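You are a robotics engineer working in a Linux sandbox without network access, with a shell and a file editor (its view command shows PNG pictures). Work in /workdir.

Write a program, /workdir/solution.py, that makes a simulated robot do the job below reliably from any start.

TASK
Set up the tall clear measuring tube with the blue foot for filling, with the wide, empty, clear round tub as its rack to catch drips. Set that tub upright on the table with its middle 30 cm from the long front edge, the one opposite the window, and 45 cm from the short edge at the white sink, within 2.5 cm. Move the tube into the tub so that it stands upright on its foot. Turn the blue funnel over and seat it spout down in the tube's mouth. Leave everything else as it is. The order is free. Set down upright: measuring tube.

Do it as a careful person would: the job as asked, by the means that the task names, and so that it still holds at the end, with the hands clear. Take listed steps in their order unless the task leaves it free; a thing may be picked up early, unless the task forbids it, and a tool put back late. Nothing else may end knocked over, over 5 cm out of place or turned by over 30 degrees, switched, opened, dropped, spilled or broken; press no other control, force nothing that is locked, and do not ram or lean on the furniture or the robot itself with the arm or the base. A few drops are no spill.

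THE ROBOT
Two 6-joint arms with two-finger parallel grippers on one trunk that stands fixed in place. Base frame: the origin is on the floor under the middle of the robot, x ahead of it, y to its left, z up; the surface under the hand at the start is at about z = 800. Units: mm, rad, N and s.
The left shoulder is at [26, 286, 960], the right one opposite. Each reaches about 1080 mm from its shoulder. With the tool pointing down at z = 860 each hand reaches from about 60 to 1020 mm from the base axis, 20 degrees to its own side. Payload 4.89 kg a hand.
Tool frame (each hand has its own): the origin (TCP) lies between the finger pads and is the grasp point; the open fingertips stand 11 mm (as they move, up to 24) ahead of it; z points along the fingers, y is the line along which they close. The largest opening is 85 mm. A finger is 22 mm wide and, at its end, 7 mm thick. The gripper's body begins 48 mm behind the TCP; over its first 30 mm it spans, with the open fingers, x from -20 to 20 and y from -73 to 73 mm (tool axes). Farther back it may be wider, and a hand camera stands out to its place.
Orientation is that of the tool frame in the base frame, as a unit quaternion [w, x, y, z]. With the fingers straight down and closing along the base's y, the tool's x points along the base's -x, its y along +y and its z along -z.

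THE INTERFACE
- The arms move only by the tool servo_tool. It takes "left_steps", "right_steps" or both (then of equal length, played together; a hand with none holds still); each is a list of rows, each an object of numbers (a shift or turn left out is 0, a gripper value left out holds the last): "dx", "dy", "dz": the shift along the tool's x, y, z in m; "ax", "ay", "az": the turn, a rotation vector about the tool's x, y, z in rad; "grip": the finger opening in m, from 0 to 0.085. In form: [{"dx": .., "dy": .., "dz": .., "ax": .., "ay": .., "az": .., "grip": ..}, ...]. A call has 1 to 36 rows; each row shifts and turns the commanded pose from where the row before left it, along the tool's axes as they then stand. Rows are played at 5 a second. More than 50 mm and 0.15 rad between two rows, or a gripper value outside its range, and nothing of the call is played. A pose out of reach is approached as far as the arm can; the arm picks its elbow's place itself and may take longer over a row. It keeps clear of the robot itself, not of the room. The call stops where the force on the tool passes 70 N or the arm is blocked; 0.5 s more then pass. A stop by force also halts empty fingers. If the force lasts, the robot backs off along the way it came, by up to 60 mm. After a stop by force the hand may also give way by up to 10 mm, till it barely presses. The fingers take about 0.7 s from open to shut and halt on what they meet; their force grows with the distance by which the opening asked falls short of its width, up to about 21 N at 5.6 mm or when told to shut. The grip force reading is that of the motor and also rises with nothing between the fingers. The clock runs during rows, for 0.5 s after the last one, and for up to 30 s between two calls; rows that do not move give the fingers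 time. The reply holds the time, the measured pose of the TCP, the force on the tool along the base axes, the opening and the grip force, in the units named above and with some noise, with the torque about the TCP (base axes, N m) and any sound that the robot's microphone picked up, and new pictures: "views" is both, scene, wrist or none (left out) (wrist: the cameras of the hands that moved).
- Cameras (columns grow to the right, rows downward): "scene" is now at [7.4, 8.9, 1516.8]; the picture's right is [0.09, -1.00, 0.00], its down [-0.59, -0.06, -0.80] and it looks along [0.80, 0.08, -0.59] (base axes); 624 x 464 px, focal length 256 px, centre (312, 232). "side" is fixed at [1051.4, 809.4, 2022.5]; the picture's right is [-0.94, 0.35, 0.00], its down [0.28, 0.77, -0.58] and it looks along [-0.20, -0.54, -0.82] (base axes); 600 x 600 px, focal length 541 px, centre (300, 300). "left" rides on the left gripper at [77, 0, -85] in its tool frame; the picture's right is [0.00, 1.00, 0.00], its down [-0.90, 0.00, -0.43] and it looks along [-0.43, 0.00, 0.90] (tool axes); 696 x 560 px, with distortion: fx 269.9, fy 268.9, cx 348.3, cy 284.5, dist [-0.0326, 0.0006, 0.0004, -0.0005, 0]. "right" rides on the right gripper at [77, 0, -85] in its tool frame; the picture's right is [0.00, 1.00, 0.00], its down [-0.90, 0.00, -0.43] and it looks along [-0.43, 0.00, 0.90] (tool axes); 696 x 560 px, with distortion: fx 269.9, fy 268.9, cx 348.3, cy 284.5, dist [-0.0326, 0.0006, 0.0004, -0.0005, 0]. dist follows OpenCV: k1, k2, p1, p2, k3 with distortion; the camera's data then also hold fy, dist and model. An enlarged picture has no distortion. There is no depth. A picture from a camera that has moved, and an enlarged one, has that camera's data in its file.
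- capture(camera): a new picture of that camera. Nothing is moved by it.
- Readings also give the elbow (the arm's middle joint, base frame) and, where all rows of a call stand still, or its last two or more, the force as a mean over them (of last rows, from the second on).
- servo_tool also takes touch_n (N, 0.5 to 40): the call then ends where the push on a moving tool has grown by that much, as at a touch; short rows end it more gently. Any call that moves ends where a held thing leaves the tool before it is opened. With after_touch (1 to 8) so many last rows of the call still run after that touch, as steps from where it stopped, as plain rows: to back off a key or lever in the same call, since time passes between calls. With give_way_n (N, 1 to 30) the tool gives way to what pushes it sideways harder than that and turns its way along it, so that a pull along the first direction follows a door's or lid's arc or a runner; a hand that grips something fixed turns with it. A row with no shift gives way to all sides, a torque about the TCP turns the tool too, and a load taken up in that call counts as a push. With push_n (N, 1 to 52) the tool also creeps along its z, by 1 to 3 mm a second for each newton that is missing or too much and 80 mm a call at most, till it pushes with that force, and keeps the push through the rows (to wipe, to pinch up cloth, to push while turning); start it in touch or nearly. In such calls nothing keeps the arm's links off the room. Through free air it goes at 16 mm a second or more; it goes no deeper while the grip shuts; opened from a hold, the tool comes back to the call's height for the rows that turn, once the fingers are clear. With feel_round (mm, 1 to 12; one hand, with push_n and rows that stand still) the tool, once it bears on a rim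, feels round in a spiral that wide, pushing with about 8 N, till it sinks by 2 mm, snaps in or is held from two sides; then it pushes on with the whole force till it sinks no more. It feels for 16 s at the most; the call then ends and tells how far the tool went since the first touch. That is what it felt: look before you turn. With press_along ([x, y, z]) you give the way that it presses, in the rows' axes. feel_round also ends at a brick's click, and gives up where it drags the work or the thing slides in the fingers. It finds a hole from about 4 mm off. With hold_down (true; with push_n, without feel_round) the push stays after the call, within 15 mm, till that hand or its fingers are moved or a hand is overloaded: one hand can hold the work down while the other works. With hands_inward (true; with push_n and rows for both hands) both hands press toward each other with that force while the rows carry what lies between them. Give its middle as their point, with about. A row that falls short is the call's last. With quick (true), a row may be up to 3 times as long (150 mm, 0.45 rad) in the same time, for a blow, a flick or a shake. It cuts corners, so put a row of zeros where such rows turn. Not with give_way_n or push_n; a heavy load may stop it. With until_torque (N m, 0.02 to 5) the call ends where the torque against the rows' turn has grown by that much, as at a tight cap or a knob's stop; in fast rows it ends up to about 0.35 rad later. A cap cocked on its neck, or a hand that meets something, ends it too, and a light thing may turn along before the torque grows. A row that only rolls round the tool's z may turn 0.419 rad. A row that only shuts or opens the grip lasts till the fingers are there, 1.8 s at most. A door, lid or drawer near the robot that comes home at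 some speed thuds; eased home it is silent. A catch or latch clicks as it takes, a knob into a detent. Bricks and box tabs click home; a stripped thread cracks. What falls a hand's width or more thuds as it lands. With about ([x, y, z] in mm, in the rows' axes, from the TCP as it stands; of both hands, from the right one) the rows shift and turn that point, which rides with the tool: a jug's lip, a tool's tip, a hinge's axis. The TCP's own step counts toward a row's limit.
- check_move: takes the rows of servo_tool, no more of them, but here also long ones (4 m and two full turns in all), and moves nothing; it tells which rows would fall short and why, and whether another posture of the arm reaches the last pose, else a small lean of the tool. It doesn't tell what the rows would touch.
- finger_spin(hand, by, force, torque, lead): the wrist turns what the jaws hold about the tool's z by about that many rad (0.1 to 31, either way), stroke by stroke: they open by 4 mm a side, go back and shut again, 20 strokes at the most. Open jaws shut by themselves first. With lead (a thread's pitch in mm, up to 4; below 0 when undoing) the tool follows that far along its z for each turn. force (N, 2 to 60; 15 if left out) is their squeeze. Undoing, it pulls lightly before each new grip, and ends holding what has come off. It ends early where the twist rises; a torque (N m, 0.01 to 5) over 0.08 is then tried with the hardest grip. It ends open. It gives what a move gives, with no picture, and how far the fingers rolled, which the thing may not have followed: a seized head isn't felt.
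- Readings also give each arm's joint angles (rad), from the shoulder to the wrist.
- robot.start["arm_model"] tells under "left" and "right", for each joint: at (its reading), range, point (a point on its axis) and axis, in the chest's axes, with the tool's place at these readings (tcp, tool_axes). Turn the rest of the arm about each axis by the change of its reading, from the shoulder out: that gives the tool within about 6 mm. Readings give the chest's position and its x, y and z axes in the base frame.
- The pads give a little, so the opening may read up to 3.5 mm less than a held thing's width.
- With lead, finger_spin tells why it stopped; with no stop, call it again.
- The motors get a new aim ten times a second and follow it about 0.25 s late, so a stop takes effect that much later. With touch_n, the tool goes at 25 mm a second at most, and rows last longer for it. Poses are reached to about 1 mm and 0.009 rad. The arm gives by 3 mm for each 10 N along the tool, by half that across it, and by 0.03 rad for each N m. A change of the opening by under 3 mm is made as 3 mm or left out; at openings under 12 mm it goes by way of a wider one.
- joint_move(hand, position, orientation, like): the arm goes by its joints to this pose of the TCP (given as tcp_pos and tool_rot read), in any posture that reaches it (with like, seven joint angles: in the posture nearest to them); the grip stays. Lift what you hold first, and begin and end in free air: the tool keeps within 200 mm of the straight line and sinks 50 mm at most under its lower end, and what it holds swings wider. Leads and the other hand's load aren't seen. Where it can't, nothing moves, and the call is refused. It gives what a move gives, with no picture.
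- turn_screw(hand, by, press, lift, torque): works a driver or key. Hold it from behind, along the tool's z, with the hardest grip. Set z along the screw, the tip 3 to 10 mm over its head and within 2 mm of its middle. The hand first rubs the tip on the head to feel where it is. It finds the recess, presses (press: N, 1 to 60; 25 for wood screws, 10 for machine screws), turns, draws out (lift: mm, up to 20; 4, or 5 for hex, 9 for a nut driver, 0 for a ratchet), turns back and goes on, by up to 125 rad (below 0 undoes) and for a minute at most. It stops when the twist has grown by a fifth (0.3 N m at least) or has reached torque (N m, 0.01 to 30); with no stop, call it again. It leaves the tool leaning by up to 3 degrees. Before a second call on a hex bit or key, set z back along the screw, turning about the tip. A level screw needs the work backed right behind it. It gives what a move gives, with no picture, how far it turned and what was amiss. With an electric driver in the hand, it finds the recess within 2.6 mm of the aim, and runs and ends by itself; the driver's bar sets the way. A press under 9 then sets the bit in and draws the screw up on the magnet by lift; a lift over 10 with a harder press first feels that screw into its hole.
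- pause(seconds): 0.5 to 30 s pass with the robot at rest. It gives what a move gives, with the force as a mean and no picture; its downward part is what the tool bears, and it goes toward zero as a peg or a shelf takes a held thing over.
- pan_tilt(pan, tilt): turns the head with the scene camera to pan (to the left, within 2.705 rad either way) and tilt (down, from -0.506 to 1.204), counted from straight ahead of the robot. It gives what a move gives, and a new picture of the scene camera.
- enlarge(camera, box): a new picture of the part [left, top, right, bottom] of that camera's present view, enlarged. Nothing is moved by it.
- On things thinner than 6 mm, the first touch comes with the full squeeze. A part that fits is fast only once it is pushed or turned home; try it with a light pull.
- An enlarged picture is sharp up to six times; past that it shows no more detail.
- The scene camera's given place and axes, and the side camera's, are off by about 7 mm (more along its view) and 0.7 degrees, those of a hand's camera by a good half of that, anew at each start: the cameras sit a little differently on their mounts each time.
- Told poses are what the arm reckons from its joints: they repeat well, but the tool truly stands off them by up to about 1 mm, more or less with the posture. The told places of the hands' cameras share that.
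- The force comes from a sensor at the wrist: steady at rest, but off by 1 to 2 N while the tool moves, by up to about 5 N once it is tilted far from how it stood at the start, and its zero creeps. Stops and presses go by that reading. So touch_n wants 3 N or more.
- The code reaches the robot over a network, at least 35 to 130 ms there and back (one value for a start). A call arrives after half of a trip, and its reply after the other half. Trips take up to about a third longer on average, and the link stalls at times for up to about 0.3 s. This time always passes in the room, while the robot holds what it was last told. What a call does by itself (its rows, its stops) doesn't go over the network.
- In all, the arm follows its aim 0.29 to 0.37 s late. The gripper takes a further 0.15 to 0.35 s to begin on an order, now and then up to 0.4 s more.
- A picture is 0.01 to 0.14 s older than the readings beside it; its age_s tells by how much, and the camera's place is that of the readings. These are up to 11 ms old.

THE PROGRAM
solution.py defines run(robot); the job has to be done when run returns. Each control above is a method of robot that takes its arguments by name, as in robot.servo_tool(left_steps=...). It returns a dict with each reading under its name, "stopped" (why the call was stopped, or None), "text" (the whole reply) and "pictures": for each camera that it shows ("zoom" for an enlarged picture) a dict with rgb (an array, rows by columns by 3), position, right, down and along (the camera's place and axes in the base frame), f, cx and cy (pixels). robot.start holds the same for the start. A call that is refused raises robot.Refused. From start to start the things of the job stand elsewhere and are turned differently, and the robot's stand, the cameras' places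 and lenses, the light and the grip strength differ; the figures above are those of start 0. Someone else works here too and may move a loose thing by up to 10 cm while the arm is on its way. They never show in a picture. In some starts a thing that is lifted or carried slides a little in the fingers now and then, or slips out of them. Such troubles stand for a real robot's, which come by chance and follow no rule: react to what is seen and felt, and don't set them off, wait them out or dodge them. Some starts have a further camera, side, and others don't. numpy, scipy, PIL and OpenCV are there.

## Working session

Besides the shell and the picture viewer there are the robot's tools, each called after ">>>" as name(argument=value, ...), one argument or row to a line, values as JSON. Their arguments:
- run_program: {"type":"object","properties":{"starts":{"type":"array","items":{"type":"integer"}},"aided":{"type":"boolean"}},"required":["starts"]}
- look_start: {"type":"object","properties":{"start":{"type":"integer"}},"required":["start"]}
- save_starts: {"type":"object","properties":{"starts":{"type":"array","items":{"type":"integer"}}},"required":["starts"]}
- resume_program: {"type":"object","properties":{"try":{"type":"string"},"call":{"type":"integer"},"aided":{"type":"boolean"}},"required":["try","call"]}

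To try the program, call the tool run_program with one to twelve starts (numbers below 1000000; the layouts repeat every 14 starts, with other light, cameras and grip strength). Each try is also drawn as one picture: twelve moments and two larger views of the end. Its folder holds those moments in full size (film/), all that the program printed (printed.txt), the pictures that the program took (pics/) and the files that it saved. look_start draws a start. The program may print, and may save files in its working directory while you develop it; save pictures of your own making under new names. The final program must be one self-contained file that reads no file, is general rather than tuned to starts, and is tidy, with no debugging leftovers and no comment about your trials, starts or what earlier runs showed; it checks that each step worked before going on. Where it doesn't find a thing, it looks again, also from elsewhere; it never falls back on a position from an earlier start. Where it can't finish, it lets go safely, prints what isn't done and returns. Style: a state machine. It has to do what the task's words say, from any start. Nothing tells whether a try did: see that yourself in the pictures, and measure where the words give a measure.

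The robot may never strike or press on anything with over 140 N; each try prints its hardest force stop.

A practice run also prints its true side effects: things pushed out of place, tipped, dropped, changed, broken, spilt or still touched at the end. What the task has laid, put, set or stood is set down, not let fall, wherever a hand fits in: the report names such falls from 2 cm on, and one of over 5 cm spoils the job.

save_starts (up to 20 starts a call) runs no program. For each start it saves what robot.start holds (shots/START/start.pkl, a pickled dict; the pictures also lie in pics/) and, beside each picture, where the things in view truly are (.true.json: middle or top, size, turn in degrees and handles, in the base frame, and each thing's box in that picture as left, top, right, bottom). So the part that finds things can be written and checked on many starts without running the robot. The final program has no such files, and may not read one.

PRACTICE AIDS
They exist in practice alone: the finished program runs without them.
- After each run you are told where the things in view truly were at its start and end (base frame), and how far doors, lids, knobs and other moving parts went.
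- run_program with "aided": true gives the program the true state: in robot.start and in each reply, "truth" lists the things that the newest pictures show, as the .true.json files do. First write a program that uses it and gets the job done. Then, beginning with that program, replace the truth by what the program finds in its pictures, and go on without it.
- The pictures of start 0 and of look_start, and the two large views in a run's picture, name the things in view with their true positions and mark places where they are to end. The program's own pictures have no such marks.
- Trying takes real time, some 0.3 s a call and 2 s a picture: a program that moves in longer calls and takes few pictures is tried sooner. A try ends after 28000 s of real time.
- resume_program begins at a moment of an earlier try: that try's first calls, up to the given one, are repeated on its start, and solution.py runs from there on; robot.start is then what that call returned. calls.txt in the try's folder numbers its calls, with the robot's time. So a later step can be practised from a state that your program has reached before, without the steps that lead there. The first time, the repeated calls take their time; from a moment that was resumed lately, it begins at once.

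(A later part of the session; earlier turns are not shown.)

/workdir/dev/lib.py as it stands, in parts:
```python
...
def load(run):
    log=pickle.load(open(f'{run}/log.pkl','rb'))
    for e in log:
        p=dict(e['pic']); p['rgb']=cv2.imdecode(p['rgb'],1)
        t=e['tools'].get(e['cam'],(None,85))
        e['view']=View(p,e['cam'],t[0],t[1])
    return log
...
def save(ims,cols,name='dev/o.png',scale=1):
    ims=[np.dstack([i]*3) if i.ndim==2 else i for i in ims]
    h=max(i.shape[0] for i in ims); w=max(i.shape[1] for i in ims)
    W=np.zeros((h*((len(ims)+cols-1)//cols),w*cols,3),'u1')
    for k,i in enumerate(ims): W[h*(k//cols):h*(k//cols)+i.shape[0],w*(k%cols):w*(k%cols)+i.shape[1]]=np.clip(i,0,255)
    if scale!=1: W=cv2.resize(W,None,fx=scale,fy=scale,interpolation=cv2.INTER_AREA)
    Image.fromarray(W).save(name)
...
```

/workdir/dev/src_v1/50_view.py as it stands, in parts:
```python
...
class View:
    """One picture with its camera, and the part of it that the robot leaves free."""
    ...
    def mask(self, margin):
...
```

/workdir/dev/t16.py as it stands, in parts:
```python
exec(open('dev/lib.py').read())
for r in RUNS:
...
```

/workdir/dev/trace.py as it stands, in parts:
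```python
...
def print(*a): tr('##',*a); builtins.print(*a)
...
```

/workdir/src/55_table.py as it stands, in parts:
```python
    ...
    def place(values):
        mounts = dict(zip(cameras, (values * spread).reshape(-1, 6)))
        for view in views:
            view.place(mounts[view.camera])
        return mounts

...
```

View /workdir/runs/011_start1/film.png

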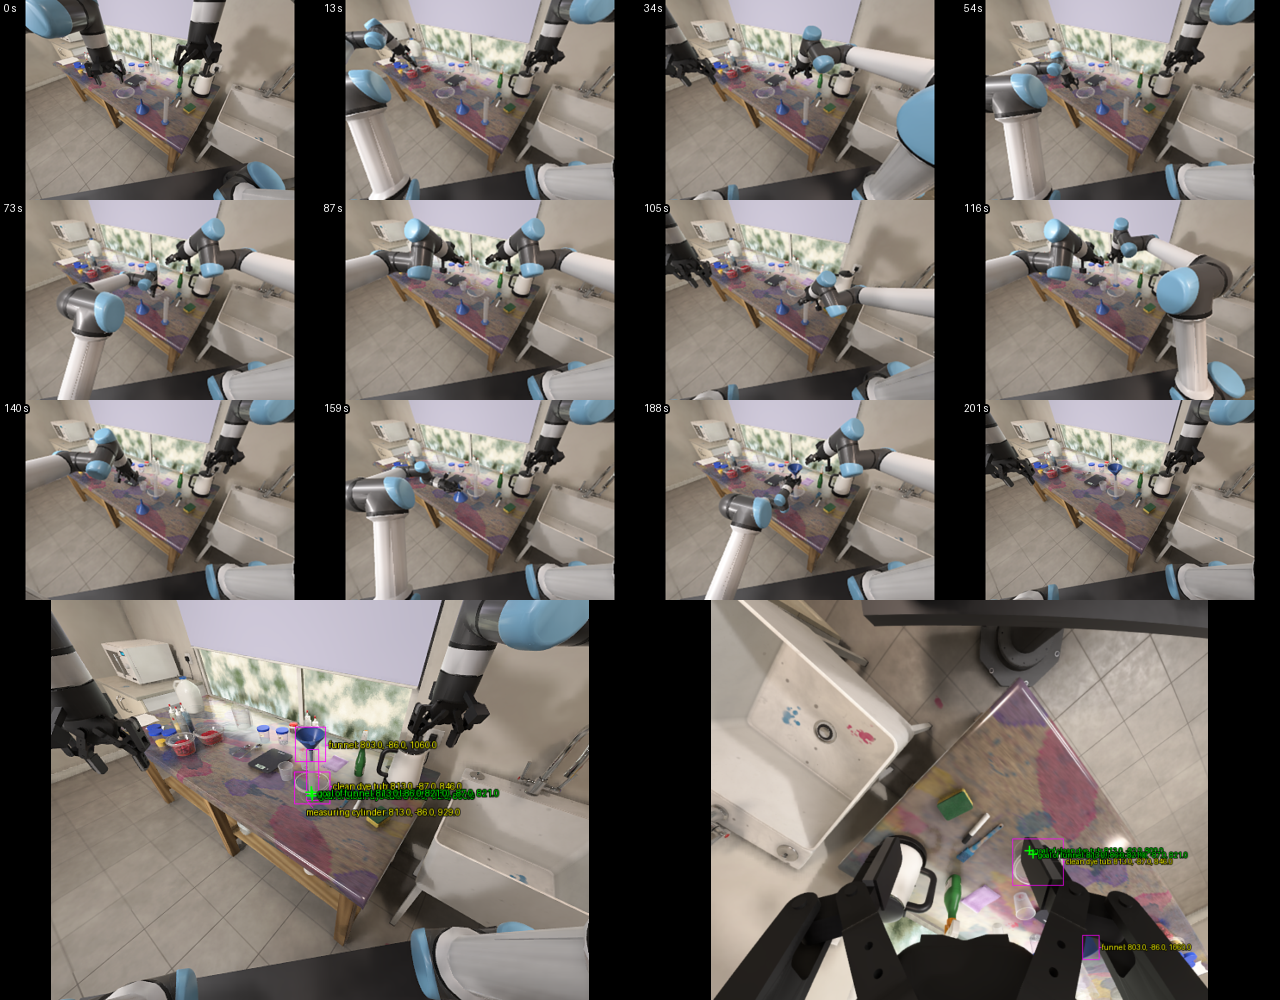

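>>> run_program(
  starts=[0,2,3,4,5,6,7,8,9,10,11,12],
  aided=true,
)

```text
start 0: the program ran to its end; ended at 269 s after 144 calls; force stops 0; side effects: none; picture: runs/012_start0/film.png
truly, at the start (base frame, mm): clean dye tub middle [797.0, 207.0, 846.0], turned -139.0 degrees; mixing area top [1103.0, -127.0, 800.0], turned -135.0 degrees; measuring cylinder middle [574.0, -164.0, 925.0], turned -106.0 degrees; funnel middle [649.0, 55.0, 862.0], turned -22.0 degrees
truly, at the end (base frame, mm): clean dye tub middle [811.0, -88.0, 846.0], turned -119.0 degrees; mixing area top [1103.0, -127.0, 800.0], turned -135.0 degrees; measuring cylinder middle [811.0, -87.0, 929.0], turned -107.0 degrees; funnel middle [804.0, -94.0, 1060.0], turned -136.0 degrees
truly, parts that move: kitchen scale tare button slides from 0 (shut) to 2 (open) mm: -0 at the start, -0 to -0 on the way, -0 at the end; kettle lid turns from 0 (shut) to 82 (open) degrees: -0 at the start, -0 to -0 on the way, -0 at the end; plant sprayer trigger turns from 0 (shut) to 20 (open) degrees: -0 at the start, -0 to -0 on the way, -0 at the end
approach: the tub is not seen where it should be
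Done: the tub is placed, with the tube in it and the funnel seated.

start 2: the program ran to its end; ended at 201 s after 114 calls; force stops 0; side effects: none; picture: runs/012_start2/film.png
truly, at the start (base frame, mm): clean dye tub middle [1016.0, 296.0, 846.0], turned -129.0 degrees; mixing area top [1103.0, -127.0, 800.0], turned -135.0 degrees; measuring cylinder middle [441.0, -192.0, 925.0], turned 26.0 degrees; funnel middle [662.0, 35.0, 862.0], turned -176.0 degrees
truly, at the end (base frame, mm): clean dye tub middle [805.0, -89.0, 846.0], turned -139.0 degrees; mixing area top [1103.0, -127.0, 800.0], turned -135.0 degrees; measuring cylinder middle [806.0, -89.0, 929.0], turned 48.0 degrees; funnel middle [813.0, -83.0, 1061.0], turned 43.0 degrees
truly, parts that move: kitchen scale tare button slides from 0 (shut) to 2 (open) mm: -0 at the start, -0 to -0 on the way, -0 at the end; kettle lid turns from 0 (shut) to 82 (open) degrees: -0 at the start, -0 to -0 on the way, -0 at the end; plant sprayer trigger turns from 0 (shut) to 20 (open) degrees: -0 at the start, -0 to -0 on the way, -0 at the end; kettle switch turns from 0 (shut) to 14 (open) degrees: 0 at the start, 0 to 0 on the way, 0 at the end
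Done: the tub is placed, with the tube in it and the funnel seated.

start 3: the program ran to its end; ended at 272 s after 144 calls; force stops 0; side effects: none; picture: runs/012_start3/film.png
truly, at the start (base frame, mm): clean dye tub middle [968.0, 381.0, 846.0], turned 16.0 degrees; mixing area top [1068.0, -163.0, 800.0], turned -135.0 degrees; measuring cylinder middle [444.0, -198.0, 925.0], turned 159.0 degrees; funnel middle [677.0, 47.0, 862.0], turned 39.0 degrees
truly, at the end (base frame, mm): clean dye tub middle [775.0, -121.0, 846.0], turned -12.0 degrees; mixing area top [1068.0, -163.0, 800.0], turned -135.0 degrees; measuring cylinder middle [776.0, -121.0, 929.0], turned 177.0 degrees; funnel middle [766.0, -119.0, 1060.0], turned 165.0 degrees
truly, parts that move: kitchen scale tare button slides from 0 (shut) to 2 (open) mm: -0 at the start, -0 to -0 on the way, -0 at the end; kettle lid turns from 0 (shut) to 82 (open) degrees: -0 at the start, -0 to -0 on the way, -0 at the end; plant sprayer trigger turns from 0 (shut) to 20 (open) degrees: -0 at the start, -0 to -0 on the way, -0 at the end
approach: the tub is not seen where it should be
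Done: the tub is placed, with the tube in it and the funnel seated.

start 4: the program ran to its end; ended at 191 s after 112 calls; force stops 0; side effects: none; picture: runs/012_start4/film.png
truly, at the start (base frame, mm): clean dye tub middle [840.0, 289.0, 846.0], turned -48.0 degrees; mixing area top [1068.0, -162.0, 800.0], turned -135.0 degrees; measuring cylinder middle [386.0, -188.0, 925.0], turned 3.0 degrees; funnel middle [726.0, 95.0, 862.0], turned 102.0 degrees
truly, at the end (base frame, mm): clean dye tub middle [778.0, -122.0, 846.0], turned -15.0 degrees; mixing area top [1068.0, -162.0, 800.0], turned -135.0 degrees; measuring cylinder middle [775.0, -121.0, 929.0], turned 43.0 degrees; funnel middle [769.0, -113.0, 1060.0], turned 126.0 degrees
truly, parts that move: kitchen scale tare button slides from 0 (shut) to 2 (open) mm: -0 at the start, -0 to -0 on the way, -0 at the end; kettle lid turns from 0 (shut) to 82 (open) degrees: -0 at the start, -0 to -0 on the way, -0 at the end; plant sprayer trigger turns from 0 (shut) to 20 (open) degrees: -0 at the start, -0 to -0 on the way, -0 at the end
Done: the tub is placed, with the tube in it and the funnel seated.

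start 5: the program ran to its end; ended at 194 s after 113 calls; force stops 0; side effects: none; picture: runs/012_start5/film.png
truly, at the start (base frame, mm): clean dye tub middle [917.0, 293.0, 846.0], turned 148.0 degrees; mixing area top [1068.0, -163.0, 800.0], turned -135.0 degrees; measuring cylinder middle [533.0, -256.0, 925.0], turned -6.0 degrees; funnel middle [688.0, 56.0, 862.0], turned 101.0 degrees
truly, at the end (base frame, mm): clean dye tub middle [774.0, -122.0, 846.0], turned 152.0 degrees; mixing area top [1068.0, -163.0, 800.0], turned -135.0 degrees; measuring cylinder middle [773.0, -124.0, 929.0], turned -5.0 degrees; funnel middle [769.0, -115.0, 1060.0], turned 114.0 degrees
truly, parts that move: kitchen scale tare button slides from 0 (shut) to 2 (open) mm: -0 at the start, -0 to -0 on the way, -0 at the end; kettle lid turns from 0 (shut) to 82 (open) degrees: -0 at the start, -0 to -0 on the way, -0 at the end; plant sprayer trigger turns from 0 (shut) to 20 (open) degrees: -0 at the start, -0 to -0 on the way, -0 at the end
Done: the tub is placed, with the tube in it and the funnel seated.

start 6: the program ran to its end; ended at 199 s after 113 calls; force stops 0; side effects: none; picture: runs/012_start6/film.png
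truly, at the start (base frame, mm): clean dye tub middle [929.0, 252.0, 846.0], turned -110.0 degrees; mixing area top [1068.0, -92.0, 800.0], turned -135.0 degrees; measuring cylinder middle [479.0, -210.0, 925.0], turned 54.0 degrees; funnel middle [682.0, 191.0, 862.0], turned -133.0 degrees
truly, at the end (base frame, mm): clean dye tub middle [777.0, -53.0, 846.0], turned -147.0 degrees; mixing area top [1068.0, -92.0, 800.0], turned -135.0 degrees; measuring cylinder middle [776.0, -55.0, 929.0], turned 64.0 degrees; funnel middle [786.0, -55.0, 1061.0], turned 4.0 degrees
truly, parts that move: kitchen scale tare button slides from 0 (shut) to 2 (open) mm: -0 at the start, -0 to -0 on the way, -0 at the end; kettle lid turns from 0 (shut) to 82 (open) degrees: -0 at the start, -0 to -0 on the way, -0 at the end; plant sprayer trigger turns from 0 (shut) to 20 (open) degrees: -0 at the start, -0 to -0 on the way, -0 at the end
Done: the tub is placed, with the tube in it and the funnel seated.

start 7: the program ran to its end; ended at 223 s after 126 calls; force stops 0; side effects: none; picture: runs/012_start7/film.png
truly, at the start (base frame, mm): clean dye tub middle [1079.0, 290.0, 846.0], turned 32.0 degrees; mixing area top [1174.0, -127.0, 800.0], turned -135.0 degrees; measuring cylinder middle [568.0, -245.0, 925.0], turned 159.0 degrees; funnel middle [916.0, 151.0, 862.0], turned -141.0 degrees
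truly, at the end (base frame, mm): clean dye tub middle [883.0, -88.0, 846.0], turned -7.0 degrees; mixing area top [1174.0, -127.0, 800.0], turned -135.0 degrees; measuring cylinder middle [885.0, -87.0, 929.0], turned 173.0 degrees; funnel middle [889.0, -78.0, 1061.0], turned 66.0 degrees
truly, parts that move: kettle lid turns from 0 (shut) to 82 (open) degrees: -0 at the start, -0 to -0 on the way, -0 at the end; kitchen scale tare button slides from 0 (shut) to 2 (open) mm: -0 at the start, -0 to -0 on the way, -0 at the end; plant sprayer trigger turns from 0 (shut) to 20 (open) degrees: -0 at the start, -0 to -0 on the way, -0 at the end
Done: the tub is placed, with the tube in it and the funnel seated.

start 8: the program ran to its end; ended at 1390 s after 803 calls; force stops 0; side effects: none; picture: runs/012_start8/film.png
truly, at the start (base frame, mm): clean dye tub middle [996.0, 282.0, 846.0], turned -165.0 degrees; mixing area top [1068.0, -162.0, 800.0], turned -135.0 degrees; measuring cylinder middle [575.0, -104.0, 925.0], turned 51.0 degrees; funnel middle [627.0, 60.0, 862.0], turned -66.0 degrees
truly, at the end (base frame, mm): clean dye tub middle [776.0, -123.0, 846.0], turned 145.0 degrees; mixing area top [1068.0, -162.0, 800.0], turned -135.0 degrees; measuring cylinder middle [776.0, -124.0, 929.0], turned 46.0 degrees; funnel middle [611.0, 47.0, 862.0], turned -79.0 degrees
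truly, parts that move: kitchen scale tare button slides from 0 (shut) to 2 (open) mm: -0 at the start, -0 to -0 on the way, -0 at the end; kettle lid turns from 0 (shut) to 82 (open) degrees: -0 at the start, -0 to -0 on the way, -0 at the end; plant sprayer trigger turns from 0 (shut) to 20 (open) degrees: -0 at the start, -0 to -0 on the way, -0 at the end
seat: the spout did not enter the tube
seat: the spout did not enter the tube
seat: the spout did not enter the tube
seat: the spout did not enter the tube
seat: the spout did not enter the tube
seat: the spout did not enter the tube
seat: the spout did not enter the tube
seat: the spout did not enter the tube
seat: the spout did not enter the tube
seat: the spout did not enter the tube
seat: the spout did not enter the tube
seat: the spout did not enter the tube
seat: the spout did not enter the tube
seat: the spout did not enter the tube
seat: the spout did not enter the tube
seat: the spout did not enter the tube
seat: the spout did not enter the tube
Not done: the funnel is not seated in the tube

start 9: the program ran to its end; ended at 244 s after 143 calls; force stops 0; side effects: none; picture: runs/012_start9/film.png
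truly, at the start (base frame, mm): clean dye tub middle [870.0, 330.0, 846.0], turned -162.0 degrees; mixing area top [1068.0, -92.0, 800.0], turned -135.0 degrees; measuring cylinder middle [555.0, -203.0, 925.0], turned -139.0 degrees; funnel middle [660.0, 167.0, 862.0], turned -120.0 degrees
truly, at the end (base frame, mm): clean dye tub middle [778.0, -55.0, 846.0], turned -164.0 degrees; mixing area top [1068.0, -92.0, 800.0], turned -135.0 degrees; measuring cylinder middle [778.0, -53.0, 929.0], turned -131.0 degrees; funnel middle [788.0, -55.0, 1061.0], turned -8.0 degrees
truly, parts that move: kitchen scale tare button slides from 0 (shut) to 2 (open) mm: -0 at the start, -0 to -0 on the way, -0 at the end; kettle lid turns from 0 (shut) to 82 (open) degrees: -0 at the start, -0 to -0 on the way, -0 at the end; plant sprayer trigger turns from 0 (shut) to 20 (open) degrees: -0 at the start, -0 to -0 on the way, -0 at the end
approach: the tub is not seen where it should be
Done: the tub is placed, with the tube in it and the funnel seated.

start 10: the program ran to its end; ended at 196 s after 113 calls; force stops 0; side effects: none; picture: runs/012_start10/film.png
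truly, at the start (base frame, mm): clean dye tub middle [779.0, -8.0, 846.0], turned 4.0 degrees; mixing area top [1032.0, -127.0, 800.0], turned -135.0 degrees; measuring cylinder middle [542.0, -109.0, 925.0], turned -38.0 degrees; funnel middle [590.0, 85.0, 862.0], turned 56.0 degrees
truly, at the end (base frame, mm): clean dye tub middle [741.0, -90.0, 846.0], turned 10.0 degrees; mixing area top [1032.0, -127.0, 800.0], turned -135.0 degrees; measuring cylinder middle [740.0, -89.0, 929.0], turned -34.0 degrees; funnel middle [732.0, -83.0, 1060.0], turned 144.0 degrees
truly, parts that move: kitchen scale tare button slides from 0 (shut) to 2 (open) mm: -0 at the start, -0 to -0 on the way, -0 at the end; kettle lid turns from 0 (shut) to 82 (open) degrees: -0 at the start, -0 to -0 on the way, -0 at the end; plant sprayer trigger turns from 0 (shut) to 20 (open) degrees: -0 at the start, -0 to -0 on the way, -0 at the end; kettle switch turns from 0 (shut) to 14 (open) degrees: 0 at the start, 0 to 0 on the way, 0 at the end
Done: the tub is placed, with the tube in it and the funnel seated.

start 11: the program ran to its end; ended at 537 s after 283 calls; force stops 0; side effects: tub clean tipped; picture: runs/012_start11/film.png
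truly, at the start (base frame, mm): clean dye tub middle [1067.0, 418.0, 846.0], turned 69.0 degrees; mixing area top [1138.0, -92.0, 800.0], turned -135.0 degrees; measuring cylinder middle [675.0, 6.0, 925.0], turned -171.0 degrees; funnel middle [823.0, 235.0, 862.0], turned -41.0 degrees
truly, at the end (base frame, mm): clean dye tub middle [793.0, 1111.0, 65.0], turned 65.0 degrees; mixing area top [1138.0, -92.0, 800.0], turned -135.0 degrees; measuring cylinder middle [675.0, 6.0, 925.0], turned -171.0 degrees; funnel middle [823.0, 235.0, 862.0], turned -41.0 degrees
truly, parts that move: kettle lid turns from 0 (shut) to 82 (open) degrees: -0 at the start, -0 to -0 on the way, -0 at the end; kitchen scale tare button slides from 0 (shut) to 2 (open) mm: -0 at the start, -0 to -0 on the way, -0 at the end; plant sprayer trigger turns from 0 (shut) to 20 (open) degrees: -0 at the start, -0 to -0 on the way, -0 at the end
put: the tub did not touch down where it should
carry: the left arm stopped: stopped in row 20 (left hand): the held thing left the tool; the commanded pose is now the measured one
survey: the tub is not found
survey: the tub is not found
survey: the tub is not found
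survey: the tub is not found
survey: the tub is not found
survey: the tub is not found
survey: the tub is not found
survey: the tub is not found
approach: no hand can take the tub where it lies
survey: the tub is not found
survey: the tub is not found
survey: the tub is not found
Not done: the tub is not at its place; the tube does not stand in the tub; the funnel is not seated in the tube; the last state could not be checked

start 12: the program ran to its end; ended at 252 s after 143 calls; force stops 0; side effects: none; picture: runs/012_start12/film.png
truly, at the start (base frame, mm): clean dye tub middle [1018.0, 318.0, 846.0], turned -75.0 degrees; mixing area top [1103.0, -127.0, 800.0], turned -135.0 degrees; measuring cylinder middle [511.0, -239.0, 925.0], turned -158.0 degrees; funnel middle [744.0, 164.0, 862.0], turned -147.0 degrees
truly, at the end (base frame, mm): clean dye tub middle [812.0, -84.0, 846.0], turned -111.0 degrees; mixing area top [1103.0, -127.0, 800.0], turned -135.0 degrees; measuring cylinder middle [812.0, -84.0, 929.0], turned -153.0 degrees; funnel middle [821.0, -80.0, 1061.0], turned 25.0 degrees
truly, parts that move: kitchen scale tare button slides from 0 (shut) to 2 (open) mm: -0 at the start, -0 to -0 on the way, -0 at the end; kettle lid turns from 0 (shut) to 82 (open) degrees: -0 at the start, -0 to -0 on the way, -0 at the end; plant sprayer trigger turns from 0 (shut) to 20 (open) degrees: -0 at the start, -0 to -0 on the way, -0 at the end
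approach: the tub is not seen where it should be
Done: the tub is placed, with the tube in it and the funnel seated.
```

```bash
cd /workdir; grep -n -m1 -A42 '^approach_funnel' runs/012_start8/trace.txt | cut -c1-200; echo; grep -m1 -A48 '^approach_tub ' runs/012_start11/trace.txt | cut -c1-200; for s in 0 3 9 12; do echo == $s; grep -m1 -B7 '^## approach' runs/012_start$s/trace.txt | cut -c1-160; done
```

```text
70:approach_funnel call 80 t 130.8 ('right', False, 80.8)
71-     fit Funnel pic 32 n 1 q 0.96 seen 119 pos [624.6  68.6 800. ] d [ 0.2 -0.7  0. ] tilt 0.0
72-     fit Funnel pic 33 n 1 q 0.98 seen 175 pos [624.2  69.3 800. ] d [-0.2  0.   0. ] tilt 0.0
73-     fit Funnel pic 34 n 1 q 0.96 seen 143 pos [624.1  69.2 800. ] d [-0.1 -0.   0. ] tilt 0.0
74-     fit Funnel pic 35 n 1 q 0.96 seen 113 pos [624.2  69.3 800. ] d [-0.1 -0.   0. ] tilt 0.0
75-     fit Funnel pic 36 n 1 q 0.90 seen 112 pos [623.9  68.9 800. ] d [-0.3 -0.4  0. ] tilt 0.0
76-grip_funnel call 91 t 145.3 ('left', False, 64.5)
77-      truth funnel [628.0, 59.0, 863.0] yaw -66.0 tilt 0 [800.0, 925.0]
78-      truth funnel [628.0, 59.0, 1003.0] yaw -66.0 tilt 0 [941.0, 1066.0]
79-     fit Funnel pic 37 n 1 q 1.00 seen 31 pos [623.   69.6 942.2] d [-0.9  0.6  1.4] tilt 1.4
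80-carry_funnel call 94 t 150.5 ('left', False, 18.5)
81-      truth funnel [794.0, -143.0, 1247.0] yaw -83.0 tilt 179 [1183.0, 1311.0]
82-      truth funnel [782.0, -137.0, 1153.0] yaw -83.0 tilt 179 [1089.0, 1217.0]
83-aim_funnel call 96 t 160.0 ('left', False, 18.5)
84-     fit Funnel pic 39 n 2 q 0.88 seen 131 pos [ 781.6 -125.3 1215.5] d [ 2.3 -0.1 -0.1] tilt 179.5
85-     fit Tube pic 39 n 1 q 0.83 seen 124 pos [ 780.6 -124.2  804. ] d [1.8 0.7 0. ] tilt 0.0
86-      truth funnel [779.0, -135.0, 1126.0] yaw -83.0 tilt 178 [1062.0, 1191.0]
87-     fit Funnel pic 41 n 2 q 0.84 seen 113 pos [ 777.9 -123.7 1190.8] d [-0.1  0.8  2.1] tilt 177.7
88-     fit Tube pic 41 n 1 q 0.79 seen 108 pos [ 780.3 -124.3  804. ] d [1.5 0.6 0. ] tilt 0.0
89-      truth funnel [782.0, -137.0, 1128.0] yaw -83.0 tilt 177 [1061.0, 1194.0]
90-seat_funnel call 103 t 165.9 ('left', False, 18.5)
91-   stopped: stopped in row 7 (left hand): the force on the tool changed by as much as was asked; the commanded pose now lies on the row's line, as far along as the tool got [3.8, -0.1, 2.7] [-1.7, 
92-      truth funnel [782.0, -137.0, 1116.0] yaw -83.0 tilt 177 [1050.0, 1183.0]
93-## seat: the spout did not enter the tube
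94-recover_funnel call 104 t 167.9 ('left', False, 18.5)
95-      truth funnel [782.0, -138.0, 1167.0] yaw -83.0 tilt 177 [1100.0, 1233.0]
96-carry_funnel call 106 t 171.6 ('left', False, 18.5)
97-      truth funnel [627.0, 56.0, 1003.0] yaw -66.0 tilt 3 [937.0, 1070.0]
98-aim_funnel call 107 t 179.5 ('left', False, 18.5)
99-      truth funnel [627.0, 57.0, 1003.0] yaw -66.0 tilt 3 [936.0, 1069.0]
100-     fit Funnel pic 43 n 2 q 0.90 seen 109 pos [626.8  68.4 942.1] d [ 3.1 -0.5  2.4] tilt 2.5
101-      truth funnel [627.0, 58.0, 881.0] yaw -66.0 tilt 1 [817.0, 945.0]
102-     fit Funnel pic 45 n 2 q 0.95 seen 103 pos [625.1  68.7 820.3] d [ 0.6 -0.   0. ] tilt 0.4
103-      truth funnel [627.0, 59.0, 881.0] yaw -66.0 tilt 1 [817.0, 945.0]
104-put_funnel call 114 t 186.2 ('left', False, 18.5)
105-   stopped: stopped in row 12 (left hand): the force on the tool changed by as much as was asked; the commanded pose now lies on the row's line, as far along as the tool got [0.1, 1.8, 0.6] [-1.8,
106-      truth funnel [626.0, 59.0, 863.0] yaw -66.0 tilt 1 [800.0, 927.0]
107-      truth funnel [626.0, 59.0, 862.0] yaw -66.0 tilt 0 [800.0, 925.0]
108-inspect_funnel call 117 t 193.3 ('left', False, 64.5)
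109-     fit Funnel pic 47 n 2 q 0.96 seen 230 pos [624.2  69.5 800. ] d [0.  0.2 0. ] tilt 0.0
110-   poses [('tub', array([ 778. , -123.7,  800. ]), 0), ('tube', array([ 778.8, -124.9,  804. ]), 0), ('funnel', array([624.2,  69.5, 800. ]), 0)] goal [ 778.3 -123.6  800. ] cups 1
111-   true goal [ 778.1 -126.6  800. ]
112-choose_funnel call 122 t 204.2 ('left', False, 64.5)

approach_tub call 20 t 36.2 None
     fit Tub pic 8 n 1 q 0.99 seen 121 pos [1065.4  417.   800. ] d [-0.2  0.1  0. ] tilt 0.0
     fit Tub pic 9 n 1 q 0.75 seen 114 pos [1066.1  417.4  800. ] d [0.4 0.5 0. ] tilt 0.0
     fit Tub pic 10 n 1 q 0.74 seen 112 pos [1065.5  417.6  800. ] d [-0.6  0.2  0. ] tilt 0.0
     fit Tub pic 11 n 1 q 0.58 seen 103 pos [1066.1  417.2  800. ] d [ 0.1 -0.2  0. ] tilt 0.0
     fit Tub pic 12 n 1 q 0.61 seen 77 pos [1061.5  414.7  800. ] d [-4.6 -2.7  0. ] tilt 0.0
grip_tub call 31 t 58.7 ('left', False, 44.5)
      truth tub [1068.0, 420.0, 846.0] yaw 70.0 tilt 0 [800.0, 892.0]
      truth tub [1062.0, 424.0, 974.0] yaw 67.0 tilt 10 [912.0, 1037.0]
     fit Tub pic 13 n 1 q 0.46 seen 74 pos [1069.8  419.7  935.9] d [ 4.2  2.9 -3. ] tilt 4.1
     fit Tub pic 13 n 1 q 0.46 seen 74 pos [1069.8  419.7  935.9] d [ 4.2  2.9 -3. ] tilt 4.1
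     fit Tub pic 13 n 1 q 0.42 seen 82 pos [1053.9  415.   924.5] d [-11.7  -1.9   0.6] tilt 4.2
     fit Tub pic 13 n 1 q 0.31 seen 47 pos [1066.9  417.8  956. ] d [1.2 1.1 2. ] tilt 0.5
     fit Tub pic 13 n 1 q 0.46 seen 72 pos [1070.7  421.1  936.4] d [-5.6 -2.2 -3.3] tilt 5.0
     fit Tub pic 13 n 1 q 0.22 seen 80 pos [1078.9  425.5  926.7] d [2.8 2.1 2. ] tilt 7.2
     fit Tub pic 13 n 1 q 0.23 seen 57 pos [1075.8  423.   956.5] d [-0.5 -0.3  1.8] tilt 7.4
     fit Tub pic 13 n 1 q 0.33 seen 68 pos [1057.6  413.9  942.4] d [2.8 3.4 2.5] tilt 4.0
     fit Tub pic 13 n 1 q 0.35 seen 78 pos [1050.8  409.5  925.2] d [-3.9 -1.   0.2] tilt 7.9
     fit Tub pic 13 n 1 q 0.22 seen 30 pos [1047.1  407.   958.8] d [-7.8 -3.4  3.8] tilt 14.0
     fit Tub pic 13 n 1 q 0.62 seen 71 pos [1080.4  427.6  945.9] d [-8.7 -4.   2.9] tilt 14.7
     fit Tub pic 13 n 1 q 0.20 seen 84 pos [1072.1  422.2  930.2] d [-16.9  -9.5   2.1] tilt 11.5
     fit Tub pic 13 n 1 q 0.43 seen 65 pos [1092.9  433.6  952.3] d [ 3.8  2.1 -5.8] tilt 19.1
     fit Tub pic 13 n 1 q 0.27 seen 56 pos [1039.   402.7  944.1] d [-2.5 -0.4  0.5] tilt 19.4
     fit Tub pic 13 n 1 q 0.31 seen 71 pos [1052.7  409.4  926.6] d [11.2  6.2 -2. ] tilt 14.8
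     fit Tub pic 13 n 1 q 0.21 seen 34 pos [1040.9  401.6  958.8] d [-0.6 -1.4  0.2] tilt 20.0
     fit Tub pic 13 n 1 q 0.25 seen 75 pos [1105.4  443.6  952. ] d [-0.2  0.7  0. ] tilt 28.9
     fit Tub pic 13 n 1 q 0.25 seen 98 pos [1109.2  446.9  941.9] d [3.7 3.9 4.9] tilt 36.4
     fit Tub pic 13 n 1 q 0.56 seen 61 pos [1103.8  442.7  968.9] d [-1.8 -0.1  2. ] tilt 32.2
     fit Tub pic 13 n 1 q 0.22 seen 47 pos [1026.2  395.7  947.9] d [ 2.3  1.6 -5.1] tilt 27.8
     fit Tub pic 13 n 1 q 0.25 seen 48 pos [1010.   390.1  947.7] d [-13.9  -4.    9.7] tilt 38.3
     fit Tub pic 13 n 1 q 0.16 seen 40 pos [1026.3  394.   969.6] d [2.4 0.1 1.6] tilt 32.1
carry_tub call 34 t 64.0 ('left', False, 12.1)
      truth tub [842.0, -43.0, 972.0] yaw 14.0 tilt 15 [903.0, 1040.0]
aim_tub call 35 t 68.6 ('left', False, 12.1)
     fit Tub pic 15 n 2 q 0.51 seen 169 pos [849.3 -52.2 940.4] d [0.6 0.9 0.5] tilt 0.9
     fit Tub pic 15 n 2 q 0.51 seen 169 pos [849.3 -52.2 940.4] d [0.6 0.9 0.5] tilt 0.9
     fit Tub pic 15 n 2 q 0.55 seen 179 pos [840.9 -45.9 923.4] d [-7.8  7.2 -1.5] tilt 9.2
     fit Tub pic 15 n 2 q 0.24 seen 151 pos [844.6 -52.5 956.8] d [-4.1  0.7  1.9] tilt 2.7
     fit Tub pic 15 n 2 q 0.54 seen 166 pos [849.7 -53.1 941. ] d [-10.2   3.9   0.9] tilt 0.9
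     fit Tub pic 15 n 2 q 0.35 seen 178 pos [855.  -54.6 925.8] d [-4.9  2.3  0.8] tilt 1.0
     fit Tub pic 15 n 2 q 0.54 seen 161 pos [859.3 -56.3 949.4] d [-0.5  0.6 -5.6] tilt 7.7
     fit Tub pic 15 n 2 q 0.57 seen 174 pos [832.  -46.9 932.9] d [-5.7  2.3 -8.4] tilt 9.7
     fit Tub pic 15 n 2 q 0.63 seen 176 pos [832.1 -43.  930.4] d [-5.6  6.2  4.1] tilt 10.9
     fit Tub pic 15 n 2 q 0.30 seen 139 pos [841.7 -50.9 957. ] d [ 4.  -1.7  0.7] tilt 7.8
     fit Tub pic 15 n 2 q 0.33 seen 168 pos [871.5 -60.1 945.3] d [-2.2  1.1  2.8] tilt 14.2
     fit Tub pic 15 n 2 q 0.22 seen 190 pos [876.8 -61.6 926. ] d [ 3.2 -0.4 -1.5] tilt 19.2
     fit Tub pic 15 n 2 q 0.47 seen 159 pos [863.3 -57.7 952. ] d [-10.4   3.6  -5.5] tilt 10.2
     fit Tub pic 15 n 2 q 0.38 seen 148 pos [822.  -47.5 946.5] d [-2.5 -3.4  1.1] tilt 20.5
     fit Tub pic 15 n 2 q 0.62 seen 173 pos [829.3 -42.  930.3] d [ 4.8  2.1 -0.1] tilt 12.9
== 0
choose_ call 20 t 37.5 None
approach_tub call 20 t 37.5 None
     fit Tub pic 8 n 1 q 1.00 seen 121 pos [795.6 207.5 800. ] d [-0.7  0.1  0. ] tilt 0.0
     fit Tub pic 9 n 1 q 1.00 seen 109 pos [796.3 208.1 800. ] d [0.  0.7 0. ] tilt 0.0
      truth tub [857.0, 191.0, 846.0] yaw -138.0 tilt 0 [800.0, 892.0]
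      truth tub [880.0, 184.0, 846.0] yaw -138.0 tilt 0 [800.0, 892.0]
     fit Tub pic 10 n 1 q 0.18 seen 101 pos [796.7 209.6 800. ] d [0.4 1.5 0. ] tilt 0.0
## approach: the tub is not seen where it should be
== 3
choose_ call 20 t 37.1 None
approach_tub call 20 t 37.1 None
     fit Tub pic 8 n 1 q 1.00 seen 121 pos [967.3 381.7 800. ] d [-0.2 -0.4  0. ] tilt 0.0
     fit Tub pic 9 n 1 q 0.98 seen 110 pos [967.1 381.4 800. ] d [-0.4 -0.7  0. ] tilt 0.0
      truth tub [953.0, 310.0, 846.0] yaw 17.0 tilt 0 [800.0, 892.0]
      truth tub [953.0, 309.0, 846.0] yaw 17.0 tilt 0 [800.0, 892.0]
     fit Tub pic 10 n 1 q 0.13 seen 104 pos [964.5 377.9 800. ] d [-2.6 -3.5  0. ] tilt 0.0
## approach: the tub is not seen where it should be
== 9
   true goal [778.1 -56.6 800. ]
choose_ call 20 t 34.9 None
approach_tub call 20 t 34.9 None
     fit Tub pic 8 n 1 q 1.00 seen 121 pos [869.5 330.3 800. ] d [0.  0.1 0. ] tilt 0.0
     fit Tub pic 9 n 1 q 1.00 seen 110 pos [868.6 331.2 800. ] d [-0.9  1.   0. ] tilt 0.0
      truth tub [858.0, 268.0, 846.0] yaw -165.0 tilt 0 [800.0, 892.0]
     fit Tub pic 10 n 1 q 0.24 seen 101 pos [872.2 324.8 800. ] d [ 3.7 -6.5  0. ] tilt 0.0
## approach: the tub is not seen where it should be
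== 12
   true goal [813.1 -91.6 800. ]
choose_ call 20 t 35.8 None
approach_tub call 20 t 35.8 None
     fit Tub pic 8 n 1 q 1.00 seen 121 pos [1017.6  318.4  800. ] d [-0.5 -0.3  0. ] tilt 0.0
     fit Tub pic 9 n 1 q 0.77 seen 113 pos [1018.   318.1  800. ] d [-0.1 -0.5  0. ] tilt 0.0
      truth tub [1017.0, 375.0, 846.0] yaw -77.0 tilt 0 [800.0, 892.0]
     fit Tub pic 10 n 1 q 0.23 seen 110 pos [1017.1  324.8  800. ] d [-0.9  6.7  0. ] tilt 0.0
## approach: the tub is not seen where it should be
```

```bash
cd /workdir; cat >> dev/lib.py <<'E'
def loadn(run):
    log=pickle.load(open(f'{run}/log.pkl','rb')); m=pickle.load(open(run+'/mounts.pkl','rb')); c=pickle.load(open(run+'/casts.pkl','rb'))
    class L(list):
        def view(s,i):
            e=s[i]
            if 'view' not in e:
                p=dict(e['pic']); p['rgb']=cv2.imdecode(p['rgb'],1); t=e['tools'][e['cam']]
                v=e['view']=View(p,e['cam'],t[0],t[1],e['others']); v.place(m[e['cam']]); v.cast=c[e['cam']]; v.mask(4)
            return e['view']
    return L(log)
E
cat > dev/v.py <<'E'
exec(open('dev/lib.py').read())
# v.py cols scale run:idx,idx ...
ims=[]
for a in sys.argv[3:]:
    r,ix=a.split(':'); log=loadn('runs/'+r)
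    for i in ix.split(','):
        im=log.view(int(i)).rgb[:470].copy(); cv2.putText(im,f"{r} {i} {log[int(i)]['tag']}",(5,18),0,.6,(255,255,0),2); ims.append(im)
save(ims,int(sys.argv[1]),scale=float(sys.argv[2]))
E
python3 dev/v.py 3 0.8 012_start8:39,40,41 012_start11:12,13,14,15,16,17; sed -n 50,69p runs/012_start8/trace.txt | cut -c1-200; grep -A1 'seat_funnel' runs/012_start8/trace.txt | grep stopped | sed 's/the force.*got//'; grep -v ' fit ' runs/012_start11/trace.txt | sed -n 8,40p | cut -c1-220; python3 -c "
import pickle,numpy as np
np.set_printoptions(precision=3,suppress=True)
for s in (8,11,0): print(pickle.load(open(f'runs/012_start{s}/mounts.pkl','rb')))
print(pickle.load(open(f'runs/010_start8/mounts.pkl','rb')))"
```

```text
     fit Tube pic 25 n 1 q 0.90 seen 122 pos [ 577.4 -103.7  939. ] d [ 0.2  0.1 -0.8] tilt 0.1
carry_tube call 64 t 105.1 ('right', False, 30.0)
      truth tube [777.0, -123.0, 1069.0] yaw 46.0 tilt 0 [944.0, 1195.0]
aim_tube call 65 t 107.7 ('right', False, 30.0)
      truth tube [777.0, -123.0, 1070.0] yaw 46.0 tilt 0 [944.0, 1195.0]
     fit Tube pic 27 n 2 q 0.73 seen 231 pos [ 777.1 -121.9  945.2] d [-1.4  0.2  1.5] tilt 1.7
     fit Tub pic 27 n 1 q 0.87 seen 121 pos [ 778.  -124.1  800. ] d [-0.4 -0.4  0. ] tilt 0.0
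      truth tube [775.0, -124.0, 948.0] yaw 46.0 tilt 2 [822.0, 1074.0]
     fit Tube pic 29 n 2 q 0.82 seen 221 pos [ 778.2 -124.1  826.6] d [-0.2 -0.1  2.8] tilt 0.9
     fit Tub pic 29 n 1 q 0.95 seen 121 pos [ 777.9 -124.   800. ] d [-0.5 -0.3  0. ] tilt 0.0
      truth tube [777.0, -124.0, 946.0] yaw 46.0 tilt 1 [820.0, 1071.0]
put_tube call 72 t 115.7 ('right', False, 30.0)
   stopped: stopped in row 12 (right hand): the force on the tool changed by as much as was asked; the commanded pose now lies on the row's line, as far along as the tool got [1.5, 0.8, 0.2] [-1.3, 0.
      truth tube [777.0, -124.0, 929.0] yaw 46.0 tilt 0 [804.0, 1054.0]
inspect_tube call 75 t 122.8 ('right', False, 80.8)
     fit Tub pic 31 n 2 q 0.95 seen 242 pos [ 778.  -123.7  800. ] d [-0.4 -0.   0. ] tilt 0.0
     fit Tube pic 31 n 2 q 0.67 seen 275 pos [ 778.8 -124.9  804. ] d [ 0.4 -1.2  0. ] tilt 0.0
   poses [('tub', array([ 778. , -123.7,  800. ]), 0), ('tube', array([ 778.8, -124.9,  804. ]), 0), ('funnel', array([624.4,  69.3, 800. ]), 0)] goal [ 778.3 -123.6  800. ] cups 1
   true goal [ 778.1 -126.6  800. ]
choose_tube call 80 t 130.8 ('right', False, 80.8)
   stopped: stopped in row 7 (left hand):  [3.8, -0.1, 2.7] [-1.7, 0.4, -1.0]
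   stopped: stopped in row 7 (left hand):  [3.4, 0.8, 1.5] [-1.4, 0.2, -1.0]
   stopped: stopped in row 7 (left hand):  [3.6, -0.1, 2.3] [-1.4, 0.0, -1.1]
   stopped: stopped in row 7 (left hand):  [4.0, 0.6, 2.1] [-1.6, 0.4, -0.8]
   stopped: stopped in row 7 (left hand):  [3.8, 0.1, 2.5] [-1.2, 0.1, -1.0]
   stopped: stopped in row 7 (left hand):  [3.8, -0.5, 2.4] [-0.7, 0.1, -0.9]
   stopped: stopped in row 8 (left hand):  [4.0, 0.4, 2.1] [-1.4, 0.4, -1.1]
   stopped: stopped in row 7 (left hand):  [3.1, 1.2, 2.6] [-1.1, 0.3, -0.7]
   stopped: stopped in row 7 (left hand):  [3.2, 0.8, 3.0] [-1.0, -0.2, -1.1]
   stopped: stopped in row 8 (left hand):  [3.4, 0.5, 2.6] [-0.9, 0.4, -0.9]
   stopped: stopped in row 7 (left hand):  [2.5, 0.3, 2.8] [-1.3, 0.3, -0.8]
   stopped: stopped in row 7 (left hand):  [2.6, 0.2, 2.1] [-1.5, 0.4, -1.3]
   stopped: stopped in row 8 (left hand):  [3.0, 0.6, 2.4] [-1.4, 0.3, -1.2]
   stopped: stopped in row 8 (left hand):  [3.4, 0.7, 2.8] [-1.4, 0.3, -1.2]
   stopped: stopped in row 7 (left hand):  [3.8, -0.4, 2.3] [-1.7, -0.1, -0.8]
   stopped: stopped in row 7 (left hand):  [3.1, -0.5, 2.0] [-1.3, 0.2, -0.6]
   stopped: stopped in row 7 (left hand):  [3.5, -0.2, 1.8] [-1.5, 0.1, -0.5]
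approach_tub call 20 t 36.2 None
grip_tub call 31 t 58.7 ('left', False, 44.5)
      truth tub [1068.0, 420.0, 846.0] yaw 70.0 tilt 0 [800.0, 892.0]
      truth tub [1062.0, 424.0, 974.0] yaw 67.0 tilt 10 [912.0, 1037.0]
carry_tub call 34 t 64.0 ('left', False, 12.1)
      truth tub [842.0, -43.0, 972.0] yaw 14.0 tilt 15 [903.0, 1040.0]
aim_tub call 35 t 68.6 ('left', False, 12.1)
      truth tub [841.0, -44.0, 856.0] yaw 14.0 tilt 14 [789.0, 924.0]
      truth tub [842.0, -46.0, 854.0] yaw 13.0 tilt 11 [792.0, 917.0]
put_tub call 42 t 76.5 ('left', False, 12.1)
   stopped: stopped in row 5 (left hand): the force on the tool changed by as much as was asked; the commanded pose now lies on the row's line, as far along as the tool got [-1.0, -2.3, 2.4] [-1.0, 0.1, -0.4]
      truth tub [843.0, -47.0, 855.0] yaw 14.0 tilt 11 [792.0, 918.0]
## put: the tub did not touch down where it should
recover_tub call 43 t 78.0 ('left', False, 12.1)
      truth tub [844.0, -47.0, 855.0] yaw 14.0 tilt 11 [791.0, 918.0]
      truth tub [843.0, -46.0, 903.0] yaw 14.0 tilt 12 [839.0, 966.0]
carry_tub call 45 t 81.8 ('left', False, 12.1)
   stopped: stopped in row 20 (left hand): the held thing left the tool; the commanded pose is now the measured one [-0.6, 0.4, 1.4] [-1.1, 0.1, -0.5]
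      truth tub [971.0, 587.0, 822.0] yaw -7.0 tilt 130 [713.0, 930.0]
## carry: the left arm stopped: stopped in row 20 (left hand): the held thing left the tool; the commanded pose is now the measured one
recover_tub call 46 t 86.5 ('left', False, 0.0)
      truth tub [997.0, 1257.0, 67.0] yaw -159.0 tilt 73 [-46.0, 179.0]
      truth tub [789.0, 1085.0, 67.0] yaw 61.0 tilt 73 [-46.0, 179.0]
      truth tub [791.0, 1105.0, 65.0] yaw 65.0 tilt 77 [-37.0, 167.0]
      truth tub [793.0, 1111.0, 65.0] yaw 65.0 tilt 77 [-33.0, 162.0]
survey_tub call 51 t 96.1 None
## survey: the tub is not found
recover_tub call 71 t 134.5 None
survey_tub call 72 t 138.1 None
## survey: the tub is not found
recover_tub call 90 t 170.4 None
survey_tub call 91 t 174.0 None
## survey: the tub is not found
{'left': array([-2.577, -2.844,  6.201,  0.001,  0.007,  0.005]), 'right': array([ 2.322, -0.551, -9.319,  0.007,  0.001,  0.003])}
{'left': array([ 1.361,  1.492, -2.33 ,  0.008,  0.002, -0.003]), 'right': array([ 2.951,  1.499,  1.114,  0.007, -0.001,  0.002])}
{'left': array([-0.729,  3.97 , -2.344,  0.005, -0.006,  0.003]), 'right': array([-1.42 ,  2.146, -1.689,  0.001, -0.004, -0.004])}
{'left': array([-2.923, -2.624,  6.1  ,  0.001,  0.007,  0.006]), 'right': array([ 2.513, -1.274, -9.423,  0.007,  0.001,  0.002])}
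```

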